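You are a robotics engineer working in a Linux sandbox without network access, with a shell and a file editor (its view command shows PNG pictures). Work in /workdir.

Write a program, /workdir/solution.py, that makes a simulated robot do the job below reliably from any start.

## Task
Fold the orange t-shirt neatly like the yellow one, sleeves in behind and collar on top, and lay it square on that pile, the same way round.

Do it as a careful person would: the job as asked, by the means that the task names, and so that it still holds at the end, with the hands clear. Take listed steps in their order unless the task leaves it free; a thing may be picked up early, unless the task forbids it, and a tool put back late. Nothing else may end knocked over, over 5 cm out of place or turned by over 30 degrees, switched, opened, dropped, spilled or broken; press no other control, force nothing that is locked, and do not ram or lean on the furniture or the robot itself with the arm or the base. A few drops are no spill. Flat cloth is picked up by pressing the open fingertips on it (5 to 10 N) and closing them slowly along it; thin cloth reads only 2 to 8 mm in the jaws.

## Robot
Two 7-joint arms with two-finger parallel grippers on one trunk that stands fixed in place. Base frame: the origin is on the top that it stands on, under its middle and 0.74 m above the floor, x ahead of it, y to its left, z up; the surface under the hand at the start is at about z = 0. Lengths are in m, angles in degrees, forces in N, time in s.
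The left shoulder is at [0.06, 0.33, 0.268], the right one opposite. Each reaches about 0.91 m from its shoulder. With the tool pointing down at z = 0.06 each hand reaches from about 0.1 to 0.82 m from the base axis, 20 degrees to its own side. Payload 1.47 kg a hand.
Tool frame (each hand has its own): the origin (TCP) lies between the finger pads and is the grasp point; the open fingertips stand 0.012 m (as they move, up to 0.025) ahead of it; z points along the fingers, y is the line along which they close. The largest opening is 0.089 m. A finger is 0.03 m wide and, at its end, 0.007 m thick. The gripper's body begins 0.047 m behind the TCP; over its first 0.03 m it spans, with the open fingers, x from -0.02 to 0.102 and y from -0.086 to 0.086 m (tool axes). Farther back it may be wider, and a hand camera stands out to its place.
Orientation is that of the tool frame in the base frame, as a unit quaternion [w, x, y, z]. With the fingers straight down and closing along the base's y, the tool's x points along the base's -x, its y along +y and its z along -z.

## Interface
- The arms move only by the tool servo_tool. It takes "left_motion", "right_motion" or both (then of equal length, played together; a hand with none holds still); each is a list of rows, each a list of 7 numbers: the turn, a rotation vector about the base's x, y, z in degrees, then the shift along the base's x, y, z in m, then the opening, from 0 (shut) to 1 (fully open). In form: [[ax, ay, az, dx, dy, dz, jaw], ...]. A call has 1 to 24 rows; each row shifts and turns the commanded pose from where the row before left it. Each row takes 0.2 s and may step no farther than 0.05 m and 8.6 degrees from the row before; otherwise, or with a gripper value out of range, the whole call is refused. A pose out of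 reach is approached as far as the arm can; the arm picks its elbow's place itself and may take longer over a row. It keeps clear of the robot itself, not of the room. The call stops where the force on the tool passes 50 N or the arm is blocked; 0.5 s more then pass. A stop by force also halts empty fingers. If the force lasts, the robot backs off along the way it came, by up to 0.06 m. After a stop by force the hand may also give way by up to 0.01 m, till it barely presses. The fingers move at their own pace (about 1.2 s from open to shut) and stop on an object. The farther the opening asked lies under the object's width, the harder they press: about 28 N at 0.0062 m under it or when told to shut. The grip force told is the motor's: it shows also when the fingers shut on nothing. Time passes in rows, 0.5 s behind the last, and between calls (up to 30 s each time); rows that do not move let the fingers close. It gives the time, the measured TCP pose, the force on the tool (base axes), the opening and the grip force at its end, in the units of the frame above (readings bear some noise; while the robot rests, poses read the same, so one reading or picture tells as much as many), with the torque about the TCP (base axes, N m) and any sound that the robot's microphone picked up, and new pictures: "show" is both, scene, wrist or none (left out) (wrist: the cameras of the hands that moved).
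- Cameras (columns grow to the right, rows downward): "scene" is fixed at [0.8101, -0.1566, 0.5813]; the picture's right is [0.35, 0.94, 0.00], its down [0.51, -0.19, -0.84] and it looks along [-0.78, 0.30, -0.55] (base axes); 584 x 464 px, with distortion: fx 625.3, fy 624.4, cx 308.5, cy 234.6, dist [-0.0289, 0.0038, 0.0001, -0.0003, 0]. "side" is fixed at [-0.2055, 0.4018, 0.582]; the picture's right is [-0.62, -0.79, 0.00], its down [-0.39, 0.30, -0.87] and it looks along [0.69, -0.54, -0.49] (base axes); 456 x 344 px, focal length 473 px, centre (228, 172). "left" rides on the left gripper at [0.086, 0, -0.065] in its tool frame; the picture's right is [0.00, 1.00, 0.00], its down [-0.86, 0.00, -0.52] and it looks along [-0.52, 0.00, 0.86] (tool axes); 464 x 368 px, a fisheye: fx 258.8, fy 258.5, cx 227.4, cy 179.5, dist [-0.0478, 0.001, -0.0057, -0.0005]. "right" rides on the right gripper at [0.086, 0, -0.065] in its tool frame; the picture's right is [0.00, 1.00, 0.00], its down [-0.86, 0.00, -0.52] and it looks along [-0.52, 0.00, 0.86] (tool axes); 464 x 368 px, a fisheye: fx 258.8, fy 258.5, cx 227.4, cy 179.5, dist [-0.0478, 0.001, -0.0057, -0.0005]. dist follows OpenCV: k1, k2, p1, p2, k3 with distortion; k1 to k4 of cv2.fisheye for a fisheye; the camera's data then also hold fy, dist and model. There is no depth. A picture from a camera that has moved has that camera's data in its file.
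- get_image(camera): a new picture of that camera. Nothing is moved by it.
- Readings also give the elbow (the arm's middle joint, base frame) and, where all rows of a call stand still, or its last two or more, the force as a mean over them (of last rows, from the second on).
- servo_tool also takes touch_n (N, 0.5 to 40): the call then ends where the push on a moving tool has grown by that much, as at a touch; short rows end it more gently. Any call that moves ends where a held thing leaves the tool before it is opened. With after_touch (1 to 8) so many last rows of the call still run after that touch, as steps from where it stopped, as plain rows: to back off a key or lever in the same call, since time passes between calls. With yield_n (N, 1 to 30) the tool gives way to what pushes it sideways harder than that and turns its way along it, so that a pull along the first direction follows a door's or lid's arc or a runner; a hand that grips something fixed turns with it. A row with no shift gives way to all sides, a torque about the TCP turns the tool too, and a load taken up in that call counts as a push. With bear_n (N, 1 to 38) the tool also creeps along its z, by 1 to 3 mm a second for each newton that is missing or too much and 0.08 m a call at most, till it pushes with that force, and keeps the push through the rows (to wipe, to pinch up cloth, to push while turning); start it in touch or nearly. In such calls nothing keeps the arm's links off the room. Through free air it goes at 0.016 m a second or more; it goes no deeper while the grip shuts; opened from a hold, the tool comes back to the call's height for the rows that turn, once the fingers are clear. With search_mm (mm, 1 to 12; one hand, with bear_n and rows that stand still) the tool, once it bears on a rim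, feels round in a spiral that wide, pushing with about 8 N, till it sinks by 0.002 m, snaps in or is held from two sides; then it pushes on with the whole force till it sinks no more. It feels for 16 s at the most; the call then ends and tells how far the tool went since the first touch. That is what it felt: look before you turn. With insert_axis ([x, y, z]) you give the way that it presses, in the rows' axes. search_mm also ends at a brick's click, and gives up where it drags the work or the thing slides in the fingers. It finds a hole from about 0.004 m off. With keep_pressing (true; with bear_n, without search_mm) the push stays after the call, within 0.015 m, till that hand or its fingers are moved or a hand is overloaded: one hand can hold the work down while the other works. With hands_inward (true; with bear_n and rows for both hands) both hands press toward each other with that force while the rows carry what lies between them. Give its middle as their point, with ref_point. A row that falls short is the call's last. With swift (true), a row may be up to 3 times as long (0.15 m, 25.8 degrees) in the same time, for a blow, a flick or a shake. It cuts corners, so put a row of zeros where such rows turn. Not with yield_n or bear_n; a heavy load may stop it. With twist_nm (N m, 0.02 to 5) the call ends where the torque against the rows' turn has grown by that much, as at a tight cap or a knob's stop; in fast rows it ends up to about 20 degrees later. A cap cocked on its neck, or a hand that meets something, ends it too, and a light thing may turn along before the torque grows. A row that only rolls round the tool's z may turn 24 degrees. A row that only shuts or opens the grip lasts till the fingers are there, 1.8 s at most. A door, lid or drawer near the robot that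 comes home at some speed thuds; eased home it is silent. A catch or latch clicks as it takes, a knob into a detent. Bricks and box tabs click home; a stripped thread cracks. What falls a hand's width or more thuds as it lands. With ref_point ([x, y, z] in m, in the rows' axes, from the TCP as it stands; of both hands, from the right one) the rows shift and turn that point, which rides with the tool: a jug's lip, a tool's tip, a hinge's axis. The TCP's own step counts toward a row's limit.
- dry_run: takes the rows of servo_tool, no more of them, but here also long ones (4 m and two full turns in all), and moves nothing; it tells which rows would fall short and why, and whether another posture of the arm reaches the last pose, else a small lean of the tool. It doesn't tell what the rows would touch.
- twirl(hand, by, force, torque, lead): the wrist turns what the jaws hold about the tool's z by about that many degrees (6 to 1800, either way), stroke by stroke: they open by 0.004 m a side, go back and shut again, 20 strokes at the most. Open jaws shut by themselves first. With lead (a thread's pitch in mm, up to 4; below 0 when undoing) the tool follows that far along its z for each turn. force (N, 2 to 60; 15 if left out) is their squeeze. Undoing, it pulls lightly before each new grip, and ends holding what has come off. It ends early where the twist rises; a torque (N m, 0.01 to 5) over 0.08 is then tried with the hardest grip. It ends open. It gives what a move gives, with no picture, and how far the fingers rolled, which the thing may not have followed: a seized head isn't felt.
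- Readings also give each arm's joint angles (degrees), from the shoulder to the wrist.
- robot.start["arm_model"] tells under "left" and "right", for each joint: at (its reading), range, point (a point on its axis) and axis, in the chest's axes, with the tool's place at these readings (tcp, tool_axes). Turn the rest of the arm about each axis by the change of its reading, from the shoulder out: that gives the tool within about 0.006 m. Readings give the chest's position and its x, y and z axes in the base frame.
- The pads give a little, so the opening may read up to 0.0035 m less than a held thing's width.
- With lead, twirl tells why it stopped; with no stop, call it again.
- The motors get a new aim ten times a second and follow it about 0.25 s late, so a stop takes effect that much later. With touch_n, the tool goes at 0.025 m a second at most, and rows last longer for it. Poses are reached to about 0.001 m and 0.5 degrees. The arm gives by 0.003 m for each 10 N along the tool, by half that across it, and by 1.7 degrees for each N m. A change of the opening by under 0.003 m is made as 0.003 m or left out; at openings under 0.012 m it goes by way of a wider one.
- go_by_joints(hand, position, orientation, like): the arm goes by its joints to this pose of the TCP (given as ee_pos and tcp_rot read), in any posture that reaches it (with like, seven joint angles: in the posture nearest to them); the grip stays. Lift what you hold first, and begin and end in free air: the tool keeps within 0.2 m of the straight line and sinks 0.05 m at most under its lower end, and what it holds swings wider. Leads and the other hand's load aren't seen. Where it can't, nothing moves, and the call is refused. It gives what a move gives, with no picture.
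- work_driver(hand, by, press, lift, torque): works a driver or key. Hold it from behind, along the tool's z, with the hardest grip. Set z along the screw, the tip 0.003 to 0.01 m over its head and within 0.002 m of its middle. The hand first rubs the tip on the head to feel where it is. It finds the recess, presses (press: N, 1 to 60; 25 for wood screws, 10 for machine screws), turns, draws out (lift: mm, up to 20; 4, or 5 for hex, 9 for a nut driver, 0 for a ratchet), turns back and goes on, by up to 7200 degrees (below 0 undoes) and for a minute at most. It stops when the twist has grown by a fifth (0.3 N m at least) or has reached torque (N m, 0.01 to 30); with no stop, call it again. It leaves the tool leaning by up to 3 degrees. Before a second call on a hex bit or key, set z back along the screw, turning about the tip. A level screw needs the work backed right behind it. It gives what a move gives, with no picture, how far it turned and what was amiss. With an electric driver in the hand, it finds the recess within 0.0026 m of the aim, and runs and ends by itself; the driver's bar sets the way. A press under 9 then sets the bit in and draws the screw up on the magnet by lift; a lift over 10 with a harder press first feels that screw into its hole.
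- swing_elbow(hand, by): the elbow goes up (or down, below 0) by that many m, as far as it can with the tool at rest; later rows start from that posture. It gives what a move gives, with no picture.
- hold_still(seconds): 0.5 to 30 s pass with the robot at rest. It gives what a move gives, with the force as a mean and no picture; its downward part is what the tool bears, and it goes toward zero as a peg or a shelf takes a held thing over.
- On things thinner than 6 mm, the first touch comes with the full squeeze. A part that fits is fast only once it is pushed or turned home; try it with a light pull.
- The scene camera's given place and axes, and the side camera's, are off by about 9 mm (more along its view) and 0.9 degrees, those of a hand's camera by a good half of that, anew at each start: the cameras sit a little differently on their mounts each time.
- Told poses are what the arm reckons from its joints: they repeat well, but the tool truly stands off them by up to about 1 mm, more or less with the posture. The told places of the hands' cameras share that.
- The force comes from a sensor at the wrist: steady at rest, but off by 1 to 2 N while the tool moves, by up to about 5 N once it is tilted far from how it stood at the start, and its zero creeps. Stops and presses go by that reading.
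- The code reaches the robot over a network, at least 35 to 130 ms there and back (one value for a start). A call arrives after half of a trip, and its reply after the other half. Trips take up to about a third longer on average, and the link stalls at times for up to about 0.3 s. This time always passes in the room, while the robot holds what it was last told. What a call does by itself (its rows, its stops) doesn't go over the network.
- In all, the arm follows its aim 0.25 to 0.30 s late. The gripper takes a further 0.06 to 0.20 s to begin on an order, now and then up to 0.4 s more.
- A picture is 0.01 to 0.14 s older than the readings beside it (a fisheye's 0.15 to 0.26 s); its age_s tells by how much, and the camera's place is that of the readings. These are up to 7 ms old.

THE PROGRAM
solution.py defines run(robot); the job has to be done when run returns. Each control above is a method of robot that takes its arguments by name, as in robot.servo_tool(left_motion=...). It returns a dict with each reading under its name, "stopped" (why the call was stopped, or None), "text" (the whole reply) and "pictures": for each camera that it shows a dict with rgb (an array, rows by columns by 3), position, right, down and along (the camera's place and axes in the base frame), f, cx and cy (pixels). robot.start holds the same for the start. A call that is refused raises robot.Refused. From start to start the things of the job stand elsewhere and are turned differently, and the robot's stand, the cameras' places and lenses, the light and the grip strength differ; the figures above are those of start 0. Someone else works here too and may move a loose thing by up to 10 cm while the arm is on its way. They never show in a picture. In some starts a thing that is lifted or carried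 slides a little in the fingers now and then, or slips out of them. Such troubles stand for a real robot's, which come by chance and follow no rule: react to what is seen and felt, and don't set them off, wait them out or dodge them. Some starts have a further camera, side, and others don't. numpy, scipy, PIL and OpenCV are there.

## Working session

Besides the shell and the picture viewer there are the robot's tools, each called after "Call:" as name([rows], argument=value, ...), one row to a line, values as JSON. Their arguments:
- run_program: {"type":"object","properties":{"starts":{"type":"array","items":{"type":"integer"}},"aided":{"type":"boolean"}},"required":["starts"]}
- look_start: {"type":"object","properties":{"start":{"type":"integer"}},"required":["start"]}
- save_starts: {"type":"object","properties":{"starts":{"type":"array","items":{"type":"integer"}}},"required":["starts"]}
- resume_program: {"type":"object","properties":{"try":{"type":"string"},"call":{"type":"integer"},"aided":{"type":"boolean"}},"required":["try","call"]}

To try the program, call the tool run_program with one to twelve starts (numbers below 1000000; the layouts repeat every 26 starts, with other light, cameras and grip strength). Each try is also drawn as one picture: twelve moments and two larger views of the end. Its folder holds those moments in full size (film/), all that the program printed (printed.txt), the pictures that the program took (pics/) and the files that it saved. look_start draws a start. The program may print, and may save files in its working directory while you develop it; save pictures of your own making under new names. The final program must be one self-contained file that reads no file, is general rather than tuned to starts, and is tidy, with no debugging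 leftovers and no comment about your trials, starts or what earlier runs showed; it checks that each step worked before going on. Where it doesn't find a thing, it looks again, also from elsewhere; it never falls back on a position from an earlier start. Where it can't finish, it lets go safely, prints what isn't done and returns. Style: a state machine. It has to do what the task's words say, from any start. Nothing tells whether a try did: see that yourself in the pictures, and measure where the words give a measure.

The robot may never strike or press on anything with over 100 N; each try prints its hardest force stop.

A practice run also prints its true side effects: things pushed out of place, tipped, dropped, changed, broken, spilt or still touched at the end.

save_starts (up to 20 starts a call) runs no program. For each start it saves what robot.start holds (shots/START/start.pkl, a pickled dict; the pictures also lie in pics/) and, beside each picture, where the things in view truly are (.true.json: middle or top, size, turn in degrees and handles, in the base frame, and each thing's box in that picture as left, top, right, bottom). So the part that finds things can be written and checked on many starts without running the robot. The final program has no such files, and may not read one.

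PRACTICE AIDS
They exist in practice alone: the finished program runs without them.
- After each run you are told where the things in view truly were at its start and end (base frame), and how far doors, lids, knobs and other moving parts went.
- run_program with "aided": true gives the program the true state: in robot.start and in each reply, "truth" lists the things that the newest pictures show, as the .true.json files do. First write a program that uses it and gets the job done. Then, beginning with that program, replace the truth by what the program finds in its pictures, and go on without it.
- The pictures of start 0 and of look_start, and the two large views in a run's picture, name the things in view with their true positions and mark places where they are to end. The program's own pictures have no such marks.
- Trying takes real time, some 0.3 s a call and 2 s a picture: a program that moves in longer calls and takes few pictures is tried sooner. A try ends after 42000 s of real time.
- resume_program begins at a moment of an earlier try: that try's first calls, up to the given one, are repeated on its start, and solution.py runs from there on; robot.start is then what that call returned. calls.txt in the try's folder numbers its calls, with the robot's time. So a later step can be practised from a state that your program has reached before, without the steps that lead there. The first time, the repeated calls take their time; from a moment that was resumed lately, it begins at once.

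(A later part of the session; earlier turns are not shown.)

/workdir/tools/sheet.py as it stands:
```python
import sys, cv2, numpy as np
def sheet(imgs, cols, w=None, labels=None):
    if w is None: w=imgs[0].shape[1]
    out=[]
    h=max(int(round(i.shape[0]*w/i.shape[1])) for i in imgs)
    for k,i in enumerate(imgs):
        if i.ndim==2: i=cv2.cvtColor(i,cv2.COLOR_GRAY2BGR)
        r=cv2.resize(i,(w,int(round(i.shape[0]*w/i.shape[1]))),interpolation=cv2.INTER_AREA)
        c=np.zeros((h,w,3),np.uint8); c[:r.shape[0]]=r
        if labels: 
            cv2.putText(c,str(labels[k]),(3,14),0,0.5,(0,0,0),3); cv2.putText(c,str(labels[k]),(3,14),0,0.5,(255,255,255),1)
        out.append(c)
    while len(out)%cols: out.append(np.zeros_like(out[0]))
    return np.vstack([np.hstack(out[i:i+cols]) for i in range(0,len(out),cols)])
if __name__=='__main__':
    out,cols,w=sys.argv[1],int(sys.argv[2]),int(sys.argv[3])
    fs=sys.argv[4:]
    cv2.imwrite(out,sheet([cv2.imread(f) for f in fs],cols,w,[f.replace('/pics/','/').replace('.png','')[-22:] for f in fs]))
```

```bash
cd /workdir && cat src/4_sight.py src/5_shirt.py src/7_eyes.py
```

```text
# ---------------------------------------------------------------------------------------- seeing

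EYE_HEIGHT = 0.58
EYE_PITCH = 17.0  # at this lean the part of the picture that the fingers leave free looks straight down
EYE_PLACE = np.array([0.086, 0.0, -0.065])
FINGER_OUTLINE = np.array([[0.2, 0.11], [0.56, 0.11], [0.9, 0.6], [0.9, 0.9], [0.0, 0.9], [0.0, 0.55], [0.22, 0.55]])


def eye_pose(hand, xy, turn=180.0, height=EYE_HEIGHT):
    """The pose that holds the hand's camera over a point, or as near to it as the arm allows."""
    out = xy - SHOULDERS[hand, :2]
    yaw = bearing(out) + turn
    pose = np.array([0, 0, 0, yaw, *(-EYE_PITCH * heading(yaw))])
    eye = SHOULDERS[hand, :2] + unit(out) * np.clip(norm(out), 0.36, 0.64)
    place = np.r_[eye, height] - attitude(pose).apply(EYE_PLACE)[0]
    return stance(hand, place[:2], place[2], yaw, pose[4:])[0]


class View:
    """A picture from a hand's camera, with its colours taken relative to the table's."""

    def __init__(self, picture, trim=(0.0, 0.0)):
        self.picture = picture
        self.eye = np.array(picture["position"], float)
        self.axes = self.trimmed_axes(trim)

        rgb = np.log(cv2.GaussianBlur(picture["rgb"].astype(np.float32), (0, 0), 0.7) + 8)
        rows, columns = np.indices(rgb.shape[:2])
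        radius = np.hypot(columns - picture["cx"], rows - picture["cy"]) / picture["f"]
        clear = (radius < 0.95).astype(np.uint8)
        for side in (1, -1):
            corners = FINGER_OUTLINE * [side, 1] * picture["f"] + [picture["cx"], picture["cy"]]
            cv2.fillPoly(clear, [corners.astype(np.int32)], 0)
        colour = rgb[..., :2] - rgb[..., 1:]
        warmth = colour.sum(-1)
        low, high = np.percentile(warmth[(clear > 0) & (radius < 0.7)], (8, 30))
        table = np.median(colour[(clear > 0) & (warmth >= low) & (warmth <= high)], 0)
        self.layers = np.dstack([colour - table, clear]).astype(np.float32)

    def trimmed_axes(self, trim):
        told = np.array([self.picture[name] for name in ("right", "down", "along")], float)
        return Rotation.from_rotvec([*trim, 0], degrees=True).as_matrix() @ told

    def pixels(self, points):
        x, y, z = np.moveaxis((points - self.eye) @ self.axes.T, -1, 0)
        off_axis = np.hypot(x, y) + 1e-9
        angle = np.minimum(np.arctan2(off_axis, z), 1.5)
        scale = angle * np.polyval([*self.picture["dist"][3::-1], 1], angle ** 2) / off_axis
        return (self.picture["cx"] + self.picture["f"] * x * scale, self.picture["cy"] + self.picture["fy"] * y * scale)

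    def from_above(self, grid, z):
        """What the picture shows of the cells of a level plane."""
        columns, rows = self.pixels(np.dstack([grid.xy, np.full(grid.xy.shape[:2], z)]))
        return Colours(cv2.remap(self.layers, columns.astype(np.float32), rows.astype(np.float32), cv2.INTER_LINEAR))


class Colours:
    """Masks from the logarithms of red over green and of green over blue, which are 0 on the table."""

    def __init__(self, layers):
        self.layers = layers
        red, green, clear = np.moveaxis(layers, -1, 0)
        self.warmth = warmth = red + green
        self.seen = clear > 0.99
        self.table = self.seen & (abs(warmth) < 0.2) & (abs(red) < 0.17) & (abs(green) < 0.12)
        self.orange = self.seen & (warmth > 0.85) & (red > 0.4 * warmth) & (red < 0.68 * warmth)
        self.yellow = self.seen & (warmth > 0.62) & (red > 0.17 * warmth) & (red < 0.35 * warmth)
        self.green = self.seen & (green > 0.25) & (red < 0.3 * green - 0.02)
        self.warm = self.seen & (warmth > 0.58) & (red > 0.36 * warmth)

    def completed(self, other):
        return Colours(np.where(self.seen[..., None], self.layers, other.layers))


def camera_trim(views, grid, known):
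    """The small turn of a camera at which its pictures, taken as it turned on the spot, agree best."""
    shared = known & grid.grown(np.all([view.from_above(grid, 0.015).seen for view in views], 0), -0.03)

    def mismatch(trim):
        maps = []
        for view in views:
            view.axes = view.trimmed_axes(trim)
            maps.append(cv2.GaussianBlur(np.clip(view.from_above(grid, 0.015).warmth, 0.35, 0.8), (0, 0), 1.5)[shared])
        return np.var(maps, 0).sum()

    found = optimize.minimize(mismatch, np.zeros(2), method="Nelder-Mead",
                              options={"initial_simplex": [[0, 0], [0.6, 0], [0, 0.6]], "xatol": 0.02, "fatol": 1.0})
    return found.x if norm(found.x) < 3 else np.zeros(2)


def largest(mask, weights=None):
    labels, count = ndimage.label(mask)
    if not count:
        return mask
    sizes = ndimage.sum(mask if weights is None else weights, labels, range(1, count + 1))
    return (labels == 1 + np.argmax(sizes)) & (sizes.max() > 0)


def shirt_mask(grid, colours, allowed):
    """The cells of the orange shirt, its print included."""
    core = grid.opened(colours.orange & allowed, 0.004)
    cloth = grid.opened(colours.warm & allowed, 0.006) | core | (colours.green & allowed)
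    cloth = grid.grown(grid.grown(cloth, 0.003), -0.002)
    cloth = ndimage.binary_fill_holes(largest(cloth, core))
    rim = grid.grown(cloth, 0.006) & (colours.warm | colours.green)
    return grid.opened(ndimage.binary_fill_holes(grid.grown(cloth, -0.003) | rim), 0.003)


def yellow_mask(grid, colours, allowed):
    return grid.grown(ndimage.binary_fill_holes(largest(grid.opened(colours.yellow & allowed, 0.004))), 0.002)


class Room:
    """A map of the table: where it is free, where tall things stand, where the shirt and the pile lie."""

    TALL = 0.3  # what is not table, shirt or pile is taken to be this tall
    grid = Grid((-0.1, -0.9), (0.95, 0.9), 0.005)

    def __init__(self, views=()):
        grid = self.grid
        self.pile_top = 0.05
        self.tall = self.low = self.floor = np.zeros(grid.xy.shape[:2], np.float32)
        self.shirt = self.pile = self.allowed = np.zeros(grid.xy.shape[:2], bool)
        if not views:
            return
        level = [view.from_above(grid, 0.0) for view in views]
        raised = [view.from_above(grid, 0.02) for view in views]
        free = grid.opened(np.any([c.table for c in level], 0), 0.008)
        free = largest(free)
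        top = np.zeros(free.shape, np.uint8)
        if free.any():
            cv2.fillConvexPoly(top, cv2.convexHull(np.argwhere(free)[:, ::-1].astype(np.int32)), 1)
        inner = grid.grown(top > 0, -0.01) & ~grid.grown(free, -0.01)

        def agreed(masks):
            return inner & (np.sum(masks, 0) >= np.maximum(0.45 * np.sum([c.seen for c in raised], 0), 1))

        robot = np.min([norm(grid.xy - place) for place in (*SHOULDERS[:, :2], (0, 0))], 0) - 0.065
        self.shirt = ndimage.binary_fill_holes(largest(grid.opened(
            agreed([c.orange | c.green for c in raised]), 0.008), agreed([c.orange for c in raised])))
        self.pile = ndimage.binary_fill_holes(largest(grid.opened(agreed([c.yellow for c in raised]), 0.008)))
        near_pile = grid.grown(self.pile, 0.045) & ~free & ~self.shirt
        near_shirt = grid.grown(self.shirt, 0.025) & ~near_pile
        other = grid.opened(~(free | near_pile | near_shirt | self.shirt), 0.007) | (robot < 0)
        tall = other & (robot > 0.07) & (grid.xy[..., 0] > 0.1)
        self.tall = grid.distance(grid.opened(tall, 0.007))
        self.low = grid.distance(self.pile | grid.opened(near_pile, 0.007))
        self.floor = np.minimum(grid.distance(other), self.low)
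        self.allowed = grid.grown(top > 0, 0.01) & ~grid.grown(other, -0.01)

    def gap(self, field, height, balls, radii):
        aside = np.maximum(self.grid.read(field, balls[..., :2]), 0)
        return (np.hypot(aside, np.maximum(balls[..., 2] - height, 0)) - radii).min(-1)

    def tall_gap(self, balls, radii):
        return self.gap(self.tall, self.TALL, balls, radii)

    def low_gap(self, balls, radii):
        over_table = (balls[..., 2] - radii)[..., 1:].min(-1) - 0.008  # the first ball is the fingertips
        return np.minimum(self.gap(self.low, self.pile_top, balls, radii), over_table)

    def height(self, places):
        """How high the ground may be under the fingers at these places."""
        return self.pile_top * (self.grid.read(self.low, places).min() < 0.03)

    def middle(self, mask):
        return self.grid.xy[mask].mean(0)


# ------------------------------------------------------------------------ the shape of the shirt

# The flat shirt, across and along from the middle of its hem. Only the half to the left is listed.
BODY_HALF, BODY_LENGTH = 0.156, 0.42
EDGES = {"hem": [(0, 0), (BODY_HALF, 0)],
         "side": [(BODY_HALF, 0), (BODY_HALF, 0.22)],
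         "shoulder": [(0.143, 0.372), (0.062, 0.403)],
         "neck": [(0.062, 0.403), (0.05, BODY_LENGTH), (0.03, 0.409), (0, 0.405)]}
BODY = [(BODY_HALF, 0), (BODY_HALF, 0.366), (0.062, 0.403), (0.05, BODY_LENGTH), (0.03, 0.409)]
SLEEVE = [(BODY_HALF, 0.2), (0.255, 0.2), (0.255, 0.33), (BODY_HALF, 0.38)]  # wherever it may droop to


def outline():
    """Points along the edges that a flat shirt shows, with their outward normals and names."""
    points, normals, names = [], [], []
    for (name, corners), side in itertools.product(EDGES.items(), (1, -1)):
        for a, b in zip(np.array(corners), np.array(corners[1:])):
            count = int(round(norm(b - a) / 0.011))
            points += [(a + (b - a) * (k + 0.5) / count) * [side, 1] for k in range(count)]
            normals += [unit(b - a)[::-1] * [side, -1]] * count
            names += [name + "+-"[side < 0]] * count
    return np.array(points), np.array(normals), np.array(names)


class Pattern:
    grid = Grid((-0.4, -0.2), (0.4, 0.6), 0.004)
    points, normals, names = outline()

    def __init__(self):
        self.body = self.grid.distance(self.filled([BODY + [(-a, b) for a, b in BODY[::-1]]]))
        self.sleeves = self.grid.distance(self.filled([SLEEVE, [(-a, b) for a, b in SLEEVE]]))
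        self.whole = np.minimum(self.body, self.sleeves)
        self.area = (self.body < 0).sum() * self.grid.cell ** 2

    def filled(self, polygons):
        image = np.zeros(self.grid.xy.shape[:2], np.uint8)
        for corners in polygons:
            cells = np.round((np.array(corners) - self.grid.low) / self.grid.cell)
            cv2.fillPoly(image, [cells[:, ::-1].astype(np.int32)], 1)
        return image > 0


PATTERN = Pattern()


class Outline:
    """The shirt as seen from above."""

    def __init__(self, grid, mask, green):
        self.grid, self.mask = grid, mask
        self.cells = grid.xy[mask]
        self.middle = self.cells.mean(0)
        self.area = len(self.cells) * grid.cell ** 2
        self.print_cells = grid.xy[mask & grid.opened(green, 0.003)]
        self.shows_print = len(self.print_cells) * grid.cell ** 2 > 4e-4
        self.depth = grid.distance(mask)
        self.slope = unit(np.stack(np.gradient(cv2.GaussianBlur(self.depth, (0, 0), 0.004 / grid.cell)), -1))
        self.rim = self.cells[self.depth[mask] > -grid.cell]

    def matches(self, frames, slack, scale=(1, 1)):
        """For each frame and each point of the pattern's edges, how well the outline follows it."""
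        frames = np.atleast_2d(frames)[:, None]
        xy = on_table(frames, *(PATTERN.points * scale).T)
        normals = on_table(frames * [0, 0, 1], *PATTERN.normals.T)
        facing = sum(self.grid.read(self.slope[..., k], xy) * normals[..., k] for k in (0, 1))
        return np.exp(-(self.grid.read(self.depth, xy) / slack) ** 2) * np.clip(facing, 0, 1) ** 4

    def score(self, frames, slack, scale=(1, 1), folded=()):
        """How well the pattern's edges show, but for its folded sides, less the share of cloth that lies off it."""
        cells = self.cells[::len(self.cells) // 211 + 1]
        places = np.stack(in_frame(np.atleast_2d(frames)[:, None], cells), -1) / scale
        outside = np.clip(PATTERN.grid.read(PATTERN.whole, places) / 0.015, 0, 1).mean(-1)
        showing = (np.outer(folded, PATTERN.points[:, 0]) < 0.07).all(0)
        return self.matches(frames, slack, scale)[:, showing].mean(-1) - 1.5 * outside

    def refined(self, frame, scale=(1, 1), folded=()):
        """The best fit near a frame; as the cloth may be a little stretched or gathered, its scale may vary."""
        def varied(step):
            return frame + step[:3] * (0.01, 0.01, 3.0), np.clip(scale + 0.02 * step[3:], (0.94, 0.92), (1.04, 1.05))

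        def misfit(step):
            moved, scaled = varied(step)
            return (0.05 if folded else 0.002) * (step[3:] ** 2).sum() - self.score(moved, 0.012, scaled, folded)[0]

        found = optimize.minimize(misfit, np.zeros(5), method="Nelder-Mead",
                                  options={"initial_simplex": np.r_[np.zeros((1, 5)), np.eye(5)], "xatol": 0.05})
        return Fit(self, *varied(found.x), -found.fun)

    def fit(self, expected=None):
        """The pattern as it best covers the outline; a fit in about the expected direction is favoured."""
        def favour(direction):
            return 0.2 * (expected is not None and abs(wrap(direction - expected)) < 45)

        shifts = np.mgrid[-0.06:0.061:0.015, -0.06:0.061:0.015].reshape(2, -1).T
        rough = []
        for direction in range(0, 360, 6):
            frames = np.c_[self.middle + shifts - 0.215 * heading(direction), np.full(len(shifts), direction)]
            scores = self.score(frames, 0.018) + favour(direction)
            rough.append((scores.max(), *frames[np.argmax(scores)]))
        rough = np.array(rough)
        peaks = rough[(rough[:, 0] >= np.roll(rough[:, 0], 1)) & (rough[:, 0] >= np.roll(rough[:, 0], -1))]
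        fits = [self.refined(peak[1:]) for peak in peaks[np.argsort(-peaks[:, 0])[:3]]]
        return max(fits, key=lambda fit: fit.score + favour(fit.frame[2]))

    def tip(self, direction, cells=None):
        """The farthest point of the outline in a direction."""
        cells = self.rim if cells is None else cells
        far = cells @ unit(np.asarray(direction))
        return cells[far > far.max() - 0.003].mean(0)

    def inside(self, xy, depth, within=0.03):
        """The nearest place to xy that lies so deep in the cloth."""
        for wanted in (depth, 0.6 * depth, 0):
            cells = self.cells[self.depth[self.mask] <= -wanted]
            if len(cells) and (norm(cells - xy).min() < within + wanted or not wanted):
                return cells[np.argmin(norm(cells - xy))]

    def reach(self, frame, side, low, high):
        """How far the cloth reaches out to this side of the frame, between two places along it."""
        across, along = in_frame(frame, self.rim)
        return (side * across)[(along > low) & (along < high)].max(initial=0) + self.grid.cell / 2

    def notches(self):
        """The cells that lie in the hollows of the outline."""
        hull = np.zeros(self.mask.shape, np.uint8)
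        cv2.fillConvexPoly(hull, cv2.convexHull(np.argwhere(self.mask)[:, ::-1].astype(np.int32)), 1)
        return self.grid.xy[(hull > 0) & (self.depth > 0.002)]

    def corners(self):
        """The tips that stand out from the outline."""
        hull = cv2.approxPolyDP(cv2.convexHull(self.rim.astype(np.float32)), 0.012, True)
        return hull[:, 0].astype(float)


class Fit:
    """The pattern laid over an outline, and how well its parts agree."""

    def __init__(self, shape, frame, scale, score):
        self.frame, self.scale, self.score = frame, scale, score
        matches = shape.matches(frame, 0.012, scale)[0]
        self.parts = {name: matches[PATTERN.names == name].mean() for name in set(PATTERN.names)}
        places = np.stack(in_frame(frame, shape.cells), -1) / scale
        body = PATTERN.grid.read(PATTERN.body, places)
        self.cover = (body < 0).sum() * shape.grid.cell ** 2 / (PATTERN.area * np.prod(scale))
        sleeve = (body > 0.006) & (PATTERN.grid.read(PATTERN.sleeves, places) < 0)
        self.sleeves = [(sleeve & (side * places[:, 0] > 0)).sum() * shape.grid.cell ** 2 for side in (1, -1)]

    def is_flat(self, least_score):
        return self.score > least_score and self.cover > 0.95 and min(self.sleeves) > 8e-4

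    def shows_hem(self):
        return self.score > 0.45 and all(self.parts["hem" + side] > 0.65 and self.parts["side" + side] > 0.3
                                         for side in "+-")


class Box:
    """The rectangle that a folded shape fills. Its frame lies in the middle of the near end."""

    def __init__(self, shape, direction, spread=15):
        rim = shape.rim - shape.middle
        normals = np.stack([shape.grid.read(shape.slope[..., k], shape.rim) for k in (0, 1)], -1)

        def sides(angle):
            ways = heading(angle + np.array([0, 90, 180, 270]))
            reach, facing = rim @ ways.T, normals @ ways.T > 0.8
            edges = np.array([np.median(r[f]) if f.any() else r.max() for r, f in zip(reach.T, facing.T)])
            return edges + shape.grid.cell / 2, reach - edges

        angle = min(direction + np.arange(-spread, spread + 0.1, 0.5), key=lambda a: abs(sides(a)[1].max(1)).mean())
        (far, left, near, right), beyond = sides(angle)
        self.frame = np.r_[on_table([*shape.middle, angle], (left - right) / 2, -near), angle]
        self.width, self.length = left + right, far + near
        self.middle = on_table(self.frame, 0, self.length / 2)
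        self.proud = beyond.max(0)  # how far anything stands out at the far end, left, near end and right
        self.fill = shape.area / (self.width * self.length)

    def bounds(self):
        """Frame, width and length of the rectangle that takes in all that stands out."""
        far, left, near, right = self.proud
        return (np.r_[on_table(self.frame, (left - right) / 2, -near), self.frame[2]],
                self.width + left + right, self.length + far + near)


# ------------------------------------------------------------------------------ going to look

STATIONS = ((0.36, 0.16), (0.42, 0.45))  # of the left camera; the right one stands opposite
FAR_STATIONS = ((0.62, 0.2), (0.2, 0.7))


class Eyes:
    """The hands' cameras, and the map of the room that they give."""

    def __init__(self, arms):
        self.arms = arms
        self.room = Room()
        self.views = []
        self.trims = np.zeros((2, 2))

    def view(self, hand):
        reply = self.arms.robot.get_image(camera=HANDS[hand])
        return View(reply["pictures"][HANDS[hand]], self.trims[hand])

    def go_to(self, poses):
        self.arms.get_ready(self.room, poses, 100, 0.25)
        self.arms.travel(self.room, poses, jaw=1.0)

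    def survey(self):
        """Map the room, from farther out too if the shirt or the pile does not show."""
        self.views = []
        for stations in (STATIONS, FAR_STATIONS):
            for x, y in stations:
                poses = np.array([eye_pose(hand, np.array([x, side * y])) for hand, side in enumerate((1, -1))])
                self.go_to(poses)
                self.views += [self.view(hand) for hand in (0, 1)]
            self.room = Room(self.views)
            if self.room.shirt.any() and self.room.pile.any():
                break
        keep("room", room_image(self.room))  #DEV

    def look(self, hand, xy, turn=180.0):
        options = np.array([[eye_pose(hand, xy, turn), aside][::1 - 2 * hand] for aside in parking(self.room, 1 - hand)])
        self.go_to(options[np.argmin(strain(self.room, options).round())])
        return self.view(hand)

    def looks(self, xy):
        """Views of a place from above, the best first."""
        hands = np.argsort(abs(norm(xy - SHOULDERS[:, :2]) - 0.48))
        for turn, hand in itertools.product((180.0, 110.0, 250.0), hands):
            try:
                yield self.look(int(hand), xy, turn)
            except Setback:
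                continue

    def calibrate(self, xy):
        """Trim each camera by turning it over an easy spot from which it sees this place."""
        grid = Grid(xy - 0.45, xy + 0.45, 0.004)
        known = self.room.grid.read(self.room.allowed.astype(float), grid.xy) > 0.99
        turns = (90.0, 180.0, 270.0)
        for hand in (0, 1):
            def awkwardness(spot):
                poses = np.array([eye_pose(hand, spot, turn) for turn in turns])
                return arm_strain(self.room, hand, poses)[0].max() + 20 * norm(spot - xy)

            spot = min(SHOULDERS[hand, :2] + 0.46 * heading(np.arange(-60, 61, 6)), key=awkwardness)
            self.trims[hand] = camera_trim([self.look(hand, spot, turn) for turn in turns], grid, known)
        log("trims", self.trims.ravel())  #DEV

    def outline(self, xy, z, mask_of, least_area):
        """The outline of a thing round xy at this height, from as many views as it takes to see it whole."""
        grid = Grid(xy - 0.42, xy + 0.42, 0.002)
        allowed = self.room.grid.read(self.room.allowed.astype(float), grid.xy) > 0.5
        colours = None
        for view in self.looks(xy):
            first = view if colours is None else first  #DEV
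            seen = view.from_above(grid, z)
            colours = colours.completed(seen) if colours else seen
            mask = mask_of(grid, colours, allowed)
            if mask.sum() * grid.cell ** 2 > least_area and colours.seen[grid.grown(mask, 0.008)].all():
                shape = Outline(grid, mask, colours.green)
                shape.view, shape.z = first, z  #DEV
                return shape
        raise Setback("a shirt does not show whole")

    def shirt(self, xy, z=0.005):
        shape = self.outline(xy, z, shirt_mask, 0.008)
        return shape if norm(shape.middle - xy) < 0.07 else self.outline(shape.middle, z, shirt_mask, 0.008)

    def pile(self):
        """The pile. Its collar is at the end where the neck makes a notch in the yellow shirt's outline."""
        xy = self.room.middle(self.room.pile)
        grid = Grid(xy - 0.25, xy + 0.25, 0.002)

        def disagreement(z):
            maps = [view.from_above(grid, z) for view in self.views]
            yellow, seen = np.sum([c.yellow for c in maps], 0), np.sum([c.seen for c in maps], 0)
            return (yellow * (seen - yellow)).sum()

        z = min(np.arange(0.005, 0.1, 0.005), key=disagreement)
        shape = self.outline(xy, z, yellow_mask, 0.02)
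        longest = np.linalg.svd(shape.cells - shape.middle, full_matrices=False)[2][0]
        box = Box(shape, bearing(longest), 25)
        along = in_frame(box.frame, shape.notches())[1]
        ends = [(along < 0.03).sum(), (along > box.length - 0.03).sum()]
        if ends[0] > ends[1]:
            box = Box(shape, box.frame[2] + 180, 2)
        keep("pile", shape_image(shape, box=box))  #DEV
        log("pile", box.middle, wrap(box.frame[2]), box.width, box.length, "z", z, "ends", np.array(ends), "fill", box.fill, box.proud)  #DEV
        return Pile(*box.bounds(), z + 0.011)
```

```bash
cd /workdir && python tools/zoom.py 019 'packet|result' 258 0.17 && cat tools/zoom.py tools/looks.py && ls runs/019_start8 runs/019_start8/film
```

```text
"""zoom.py RUN pattern size half starts: high-res top views from the stashed pictures"""
import sys,glob,pickle; sys.path.insert(0,'/workdir/tools')
from lib import *
from sheet import sheet
def get(f):
    d=pickle.load(open(f,'rb')); v=View(d['picture']); v.axes=d['axes']
    m=np.unpackbits(d['mask'])[:d['size'][0]*d['size'][1]].reshape(d['size'])>0
    g=Grid(d['low'],d['low']+(np.array(d['size'])-.5)*.002,.002); return d,v,g,m
if __name__=='__main__':
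    run,pat,w,h=sys.argv[1],sys.argv[2],int(sys.argv[3]),float(sys.argv[4]); ims=[];L=[]
    for dd in sorted(glob.glob(f'/workdir/runs/{run}_start*'),key=lambda d:int(d.split('start')[1])):
        s=dd.split('start')[1]
        if len(sys.argv)>5 and s not in sys.argv[5:]: continue
        for p in pat.split('|'):
          for f in sorted(glob.glob(dd+f'/s*_{p}.pkl'))[-1:]:
            d,v,g,m=get(f); c=g.xy[m].mean(0); fr=d['pile']['frame'] if p=='result' else d['frame'] if 'frame' in d else d['fit'][0]
            if p=='result': c=d['pile']['middle']
            a=np.linspace(h,-h,w); xy=on_table([*c,fr[2]],*np.meshgrid(a,a))
            cc,r=v.pixels(np.dstack([xy,np.full((w,w),d['z'])])); im=cv2.remap(np.ascontiguousarray(d['picture']['rgb'][...,::-1]),cc.astype(np.float32),r.astype(np.float32),cv2.INTER_CUBIC)
            im=np.clip(im*(200/np.percentile(im[...,2],90)),0,255).astype(np.uint8)
            if p=='result':
                k=w/2/h; cv2.rectangle(im,(int(w/2-.0945*k),int(w/2-.1145*k)),(int(w/2+.0945*k),int(w/2+.1145*k)),(255,0,0),1)
            ims.append(im); L.append(s+' '+p)
    cv2.imwrite('/workdir/view/a.png',sheet(ims,1560//w,w,L))
"""looks.py RUN [pattern] [size] [starts...]: one row per start"""
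import sys,glob,cv2,numpy as np,re
sys.path.insert(0,'/workdir/tools')
from sheet import sheet
run=sys.argv[1]; pat=sys.argv[2] if len(sys.argv)>2 else 'look'; w=int(sys.argv[3]) if len(sys.argv)>3 else 120
ds=sorted(glob.glob(f'/workdir/runs/{run}_start*'),key=lambda d:int(d.split('start')[1]))
if len(sys.argv)>4: ds=[d for d in ds if d.split('start')[1] in sys.argv[4:]]
rows=[[f for f in sorted(glob.glob(d+'/k*.png'),key=lambda f:int(re.search(r'/k(\d+)_',f)[1])) if re.search(pat,f.split('/')[-1])] for d in ds]
n=min(max(len(r) for r in rows),1560//w); ims=[];L=[]
flat=max(len(r) for r in rows)*2<=1560//w
for d,r in zip(ds,rows):
    r=r[:n]
    for i in range(len(r) if flat else n):
        ims.append(cv2.resize(cv2.imread(r[i]),(300,300)) if i<len(r) else np.zeros((300,300,3),np.uint8)); L.append(d.split('start')[1]+':'+r[i].split('/')[-1][1:].split('_')[0] if i<len(r) else '')
cv2.imwrite('/workdir/view/a.png',sheet(ims,(1560//w)//n*n if flat else n,w,L))
runs/019_start8:
calls.txt
film
film.png
k01_room.png
k02_room.png
k03_pile.png
k04_look.png
k05_room.png
k06_pile.png
k07_look.png
k08_room.png
k09_pile.png
k10_look.png
k11_flap.png
k12_flap.png
k13_strip.png
k14_room.png
k15_pile.png
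k16_packet.png
k17_result.png
log.txt
pics
printed.txt
s04_look.pkl
s07_look.pkl
s10_look.pkl
s11_flap.pkl
s12_flap.pkl
s13_strip.pkl
s16_packet.pkl
s17_result.pkl
solution.py

runs/019_start8/film:
00_0s.png
01_21s.png
02_39s.png
03_58s.png
04_82s.png
05_105s.png
06_136s.png
07_163s.png
08_195s.png
09_230s.png
10_279s.png
11_320s.png
```

View /workdir/start0/pics/000_scene.png

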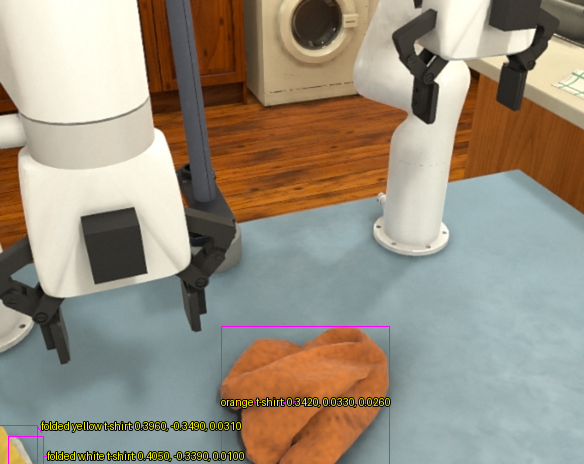

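View /workdir/view/a.png

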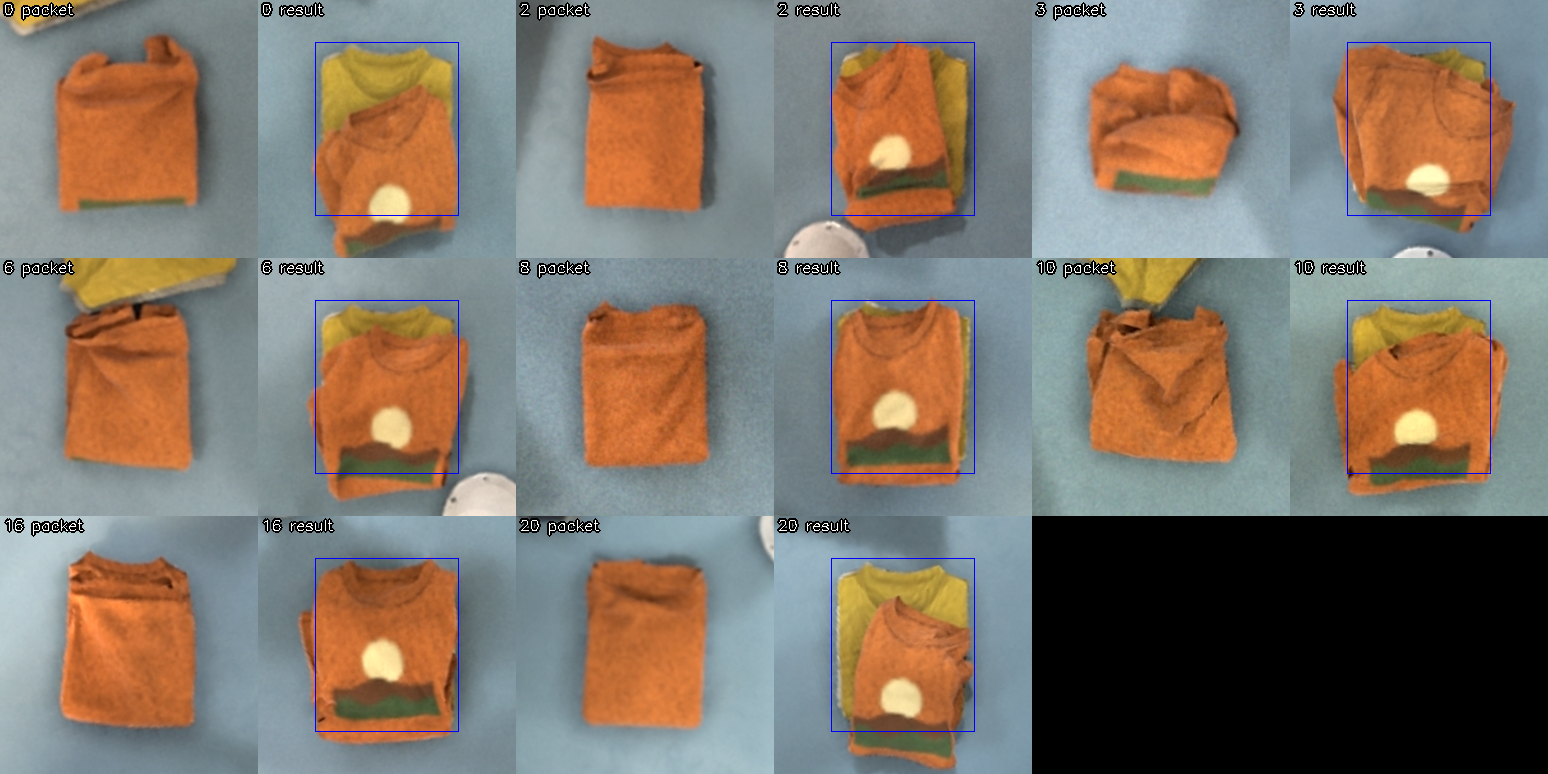

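```bash
cd /workdir && cat runs/019_start8/printed.txt | head -30; grep -v '  mv' runs/019_start8/log.txt | cut -c1-260; grep -A60 'STATE halve' runs/019_start8/log.txt | cut -c1-300
```

```text
STATE prepare 0.0
  pic 1 room
trims [-0.251  0.161  0.246 -0.439]
STATE inspect 39.1
  pic 2 room
  pic 3 pile
pile [ 0.348 -0.47 ] 14.247 0.181 0.214 z 0.025 ends [  0 120] fill 0.993 [0.009 0.004 0.004 0.003]
  pic 4 look
fit [  0.114  -0.034 280.981] [0.995 1.   ] 0.176 0.265 [0. 0.] print False [0.2 0.  0.  0.  0.  0.  0.8 0. ] foldcost 1552.553
STATE spread 54.5
choose [[61.1, 0.2]]
hang blind pick [ 0.186 -0.021  0.292 -0.226] start [  0.267  -0.036   0.4   150.      0.125] end [  0.447   0.276   0.04  150.      0.125] (0, 0)
taut 0.146
STATE inspect 91.2
  pic 5 room
  pic 6 pile
pile [ 0.348 -0.47 ] 13.898 0.182 0.214 z 0.025 ends [  0 121] fill 0.993 [0.009 0.005 0.004 0.003]
  pic 7 look
fit [ 0.334 -0.033 79.298] [0.943 0.994] 0.527 0.858 [12.6  25.72] print False [0.7 0.7 0.  0.  0.3 0.  0.7 0.8] foldcost 427.715
STATE spread 107.5
choose [[27.1, 0.9]]
hang hem pick [ 0.469 -0.028  0.207  0.01 ] start [  0.267  -0.162   0.45  150.      0.14 ] end [  0.472   0.193   0.04  150.      0.14 ] (0, 1)
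taut 0.146
STATE inspect 143.4
  pic 8 room
  pic 9 pile
pile [ 0.348 -0.47 ] 14.354 0.182 0.214 z 0.025 ends [  0 116] fill 0.99 [0.01  0.004 0.004 0.003]
  pic 10 look
fit [  0.478   0.209 242.197] [1.003 1.003] 0.905 0.978 [34.48 36.76] print False [0.9 1.  0.8 0.8 0.7 0.9 1.  0.9] foldcost 4.875
STATE fold_side 165.4
side [  0.478   0.209 242.221] [1.004 1.004] 0.898 extents [[156, 156, 157, 157, 202, 192, 186], [157, 157, 160, 163, 208, 192, 180]] -0.002 0.426
flap 1 [0.14  0.183] [0.021 0.283] to [0.043 0.006]
  pic 11 flap
choose [[0.0, 0.9]]
STATE fold_side 191.3
side [  0.489   0.213 242.331] [1.004 1.008] 0.875 extents [[80, 80, 80, 78, 76, 75, 76], [154, 157, 160, 164, 212, 199, 187]] -0.005 0.43
flap -1 [-0.137 -0.199] [0.018 0.278] to [-0.046  0.01 ]
  pic 12 flap
choose [[0.0, 0.9]]
STATE halve 219.2
strip [  0.484   0.224 242.331] 0.152 0.416 1.001 [0.015 0.002 0.005 0.004] extents [[66, 68, 68, 68, 66, 66, 68], [88, 90, 89, 87, 87, 86, 84]]
  pic 13 strip
choose [[0.0, 1.7]]
STATE stack 256.1
  pic 14 room
  pic 15 pile
pile [ 0.347 -0.47 ] 13.945 0.182 0.214 z 0.025 ends [  0 109] fill 0.992 [0.009 0.004 0.004 0.003]
packet [  0.382   0.042 243.831] 0.161 0.207 0.99 [0.008 0.002 0.002 0.003]
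  pic 16 packet
choose [[1.4, 1.4]]
hang packet pick [ 0.308  0.059  0.44  -0.005] start [  0.461  -0.442   0.293 103.945   0.066] end [  0.255  -0.493   0.081 103.945   0.066] (-1, 0)
STATE check 307.5
result [ 0.003 -0.014] 0.5 0.165 0.227 1.008 [0.014 0.007 0.002 0.007]
  pic 17 result
STATE halve 219.2
  mv t=222  swift | l [307, 501, 400, 215, 0, 0] f[0, 0, 0] w89.0 e[-4, 28, 54] j[-27, -32, -5, 118, -3, 94, 4] | r [349, -19, 492, 228, 11, 13] f[0, 0, 0] w89.0 e[-1, -31, 56] j[6, -22, 29, 96, 14, 86, -12]
strip [  0.484   0.224 242.331] 0.152 0.416 1.001 [0.015 0.002 0.005 0.004] extents [[66, 68, 68, 68, 66, 66, 68], [88, 90, 89, 87, 87, 86, 84]]
  pic 13 strip
choose [[0.0, 1.7]]
  mv t=226  swift | l [304, 503, 400, 215, 0, 0] f[0, 0, 0] w89.0 e[-4, 28, 54] j[-27, -32, -5, 118, -3, 94, 4] | r [306, -502, 400, 145, 0, 0] f[0, 0, 0] w89.0 e[-4, -28, 54] j[-29, -32, -4, 118, -2, 94, 2]
  mv t=230  joints | l [305, 502, 400, 57, 0, 0] f[0, 0, 0] w89.0 e[-4, 28, 54] j[-30, -32, -3, 118, -2, 94, -156]
  mv t=233  joints | r [306, -502, 399, 48, 0, 0] f[0, 0, 0] w89.0 e[-3, -26, 54] j[-35, -32, 0, 118, 0, 94, 97]
  mv t=239  swift | l [408, 242, 84, 8, 21, 3] f[0, 0, 0] w35.5 e[3, 29, 56] j[-18, -16, 38, 167, -2, 7, -150] | r [540, 176, 84, 130, -8, 9] f[0, 0, 1] w35.5 e[29, -18, 38] j[28, 59, 29, 57, -14, 67, 99]
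  mv t=241  touch_n | l [412, 243, 33, 9, 14, 2] f[0, 0, 0] w35.5 e[12, 33, 56] j[-48, 3, 56, 159, -46, 9, -119] | r [541, 176, 34, 127, -8, 10] f[0, 0, 0] w35.5 e[30, -18, 36] j[28, 62, 28, 60, -13, 60, 101]
  mv t=248  bear_n | l [414, 243, 30, 9, 14, 2] f[-3, 1, 12] w3.8 e[13, 34, 56] j[-46, 5, 54, 157, -51, 10, -114] | r [541, 178, 29, 127, -7, 10] f[-1, -1, 7] w2.9 e[30, -18, 36] j[28, 63, 27, 60, -13, 60, 101]
  mv t=253  | l [239, -80, 50, -27, 9, -12] f[0, 0, 0] w3.8 e[14, 26, 55] j[24, 13, 38, 143, -41, 15, -108] | r [365, -158, 46, 152, -2, 18] f[0, 0, 0] w2.9 e[10, -31, 56] j[-4, -2, 29, 155, 42, 27, 15]
  mv t=255  | l [239, -80, 50, -27, 9, -12] f[0, 0, 0] w30.7 e[14, 26, 54] j[24, 13, 38, 143, -41, 15, -108] | r [365, -157, 47, 152, -2, 18] f[0, 0, 0] w30.7 e[10, -31, 56] j[-4, -2, 29, 155, 42, 27, 15]
  mv t=256  | l [226, -107, 120, -27, 9, -12] f[0, 0, 0] w30.7 e[9, 28, 56] j[17, 2, 52, 140, -14, 25, -126] | r [351, -184, 117, 152, -2, 18] f[0, 0, 0] w30.7 e[0, -30, 56] j[-8, -21, 26, 157, 39, 46, 17]
STATE stack 256.1
  mv t=260  swift | l [307, 502, 400, 76, 0, 0] f[0, 0, 0] w30.7 e[-4, 27, 54] j[-31, -32, -3, 118, -1, 94, -137] | r [306, -502, 399, 90, 0, 0] f[0, 0, 0] w30.7 e[-2, -25, 54] j[-43, -32, 5, 118, 3, 94, 51]
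  mv t=264  joints | l [306, 502, 401, 215, 0, 0] f[0, 0, 0] w30.7 e[-3, 26, 54] j[-36, -32, 1, 118, 0, 94, -1]
  mv t=267  swift | l [320, 184, 492, 150, 10, -6] f[0, 0, 0] w88.3 e[-8, 29, 53] j[-8, -39, 18, 107, 16, 99, -18] | r [318, -184, 493, 210, 11, 6] f[0, 0, 0] w88.3 e[-8, -31, 53] j[-3, -39, 16, 107, 14, 99, -16]
  mv t=270  swift | l [360, 429, 493, 199, 16, 5] f[0, 0, 0] w88.3 e[-6, 26, 53] j[-29, -38, 5, 111, 5, 90, -5] | r [360, -430, 493, 161, 16, -5] f[0, 0, 0] w88.3 e[-7, -28, 53] j[-22, -37, 2, 110, 2, 90, -2]
  pic 14 room
  mv t=272  swift | l [305, 502, 400, 215, 0, 0] f[0, 0, 0] w88.3 e[-3, 27, 54] j[-35, -32, 0, 118, 0, 94, 0] | r [325, -463, 493, 153, 11, -5] f[0, 0, 0] w88.3 e[-6, -27, 54] j[-26, -36, -1, 108, 0, 96, 1]
  pic 15 pile
pile [ 0.347 -0.47 ] 13.945 0.182 0.214 z 0.025 ends [  0 109] fill 0.992 [0.009 0.004 0.004 0.003]
  mv t=275  swift | l [299, -8, 493, 126, 10, -14] f[0, 0, 0] w88.3 e[-4, 30, 55] j[0, -28, 36, 97, 21, 89, -17] | r [306, -502, 400, 145, 0, 0] f[0, 0, 0] w88.3 e[-4, -28, 54] j[-28, -32, -4, 118, -2, 94, 3]
packet [  0.382   0.042 243.831] 0.161 0.207 0.99 [0.008 0.002 0.002 0.003]
  pic 16 packet
choose [[1.4, 1.4]]
  mv t=279  swift | l [308, 503, 400, 215, 0, 0] f[0, 0, 0] w88.3 e[-3, 27, 55] j[-34, -32, -1, 118, 0, 94, 0] | r [306, -503, 400, 145, 0, 0] f[0, 0, 0] w88.3 e[-4, -28, 54] j[-28, -32, -4, 118, -2, 94, 3]
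  mv t=284  joints | l [306, 502, 400, 64, 0, 0] f[0, 0, 0] w88.3 e[-3, 26, 54] j[-36, -32, 1, 118, 0, 94, -152]
  mv t=286  joints | r [305, -503, 400, 75, 0, 0] f[0, 0, 0] w88.3 e[-3, -27, 54] j[-35, -32, 0, 118, 0, 94, 70]
hang packet pick [ 0.308  0.059  0.44  -0.005] start [  0.461  -0.442   0.293 103.945   0.066] end [  0.255  -0.493   0.081 103.945   0.066] (-1, 0)
  mv t=292  swift | l [308, 60, 88, -19, 18, -6] f[0, 0, 0] w48.3 e[0, 29, 56] j[4, -18, 53, 163, 10, 13, -152] | r [441, -4, 87, 151, -14, 8] f[0, 0, 0] w48.3 e[22, -29, 52] j[4, 25, 33, 114, 1, 52, 64]
  mv t=294  touch_n | l [309, 59, 39, -14, 19, -4] f[0, 0, 0] w48.3 e[4, 24, 55] j[-40, -13, 94, 162, -6, 2, -132] | r [440, -5, 39, 149, -13, 8] f[0, 0, 0] w48.3 e[24, -28, 50] j[7, 30, 30, 116, -1, 44, 67]
  mv t=298  bear_n | l [312, 57, 32, -14, 19, -5] f[-1, 1, 8] w7.7 e[5, 24, 55] j[-50, -13, 104, 162, -6, 0, -131] | r [439, -3, 32, 149, -13, 8] f[0, -1, 7] w6.4 e[24, -28, 50] j[7, 30, 30, 116, -1, 43, 67]
  mv t=302  | l [440, -361, 330, -33, 9, -43] f[0, -4, -1] w6.4 e[24, 18, 45] j[32, 44, 43, 67, -21, 36, -145] | r [472, -512, 332, 104, 8, 13] f[0, 4, 0] w6.1 e[8, -34, 56] j[-30, -6, -2, 108, 16, 79, 41]
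  mv t=304  | l [248, -415, 86, -46, -18, -31] f[0, -1, 1] w6.1 e[24, 11, 35] j[43, 67, 48, 66, -20, 38, -154] | r [268, -560, 82, 103, 6, 9] f[1, 2, 1] w6.1 e[4, -33, 56] j[-41, -13, -12, 157, 12, 40, 14]
  mv t=306  | l [247, -414, 84, -47, -18, -31] f[0, 0, 0] w31.4 e[24, 11, 35] j[43, 67, 48, 66, -20, 37, -154] | r [268, -560, 82, 103, 6, 9] f[0, 0, 0] w30.7 e[4, -33, 56] j[-42, -13, -12, 157, 12, 40, 14]
  mv t=308  | l [218, -421, 154, -47, -18, -31] f[0, 0, 0] w31.4 e[23, 11, 38] j[44, 61, 49, 66, -19, 42, -149] | r [239, -568, 153, 103, 6, 9] f[0, 0, 0] w30.7 e[0, -28, 55] j[-46, -25, -13, 154, 5, 56, 16]
STATE check 307.5
  mv t=313  swift | l [305, 502, 400, 191, 0, 0] f[0, 0, 0] w31.4 e[-3, 27, 54] j[-34, -32, 0, 118, 0, 94, -23] | r [306, -502, 400, 121, 0, 0] f[0, 0, 0] w30.7 e[-3, -26, 54] j[-38, -32, 2, 118, 1, 94, 23]
  mv t=315  swift | l [306, 502, 400, 75, 0, 0] f[0, 0, 0] w31.4 e[-7, 34, 54] j[-5, -35, -19, 118, -11, 96, -127] | r [306, -502, 400, 121, 0, 0] f[0, 0, 0] w30.7 e[-3, -26, 54] j[-38, -32, 2, 118, 1, 94, 23]
  mv t=318  joints | l [305, 502, 400, 215, 0, 0] f[0, 0, 0] w31.4 e[-3, 26, 54] j[-36, -32, 1, 118, 0, 94, -1]
  mv t=320  swift | l [306, 502, 401, 215, 0, 0] f[0, 0, 0] w89.0 e[-3, 26, 54] j[-36, -32, 1, 118, 0, 94, 0] | r [328, -458, 492, 154, 11, -5] f[0, 0, 0] w88.3 e[-6, -27, 54] j[-28, -36, 1, 108, 1, 96, -1]
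result [ 0.003 -0.014] 0.5 0.165 0.227 1.008 [0.014 0.007 0.002 0.007]
  pic 17 result
```

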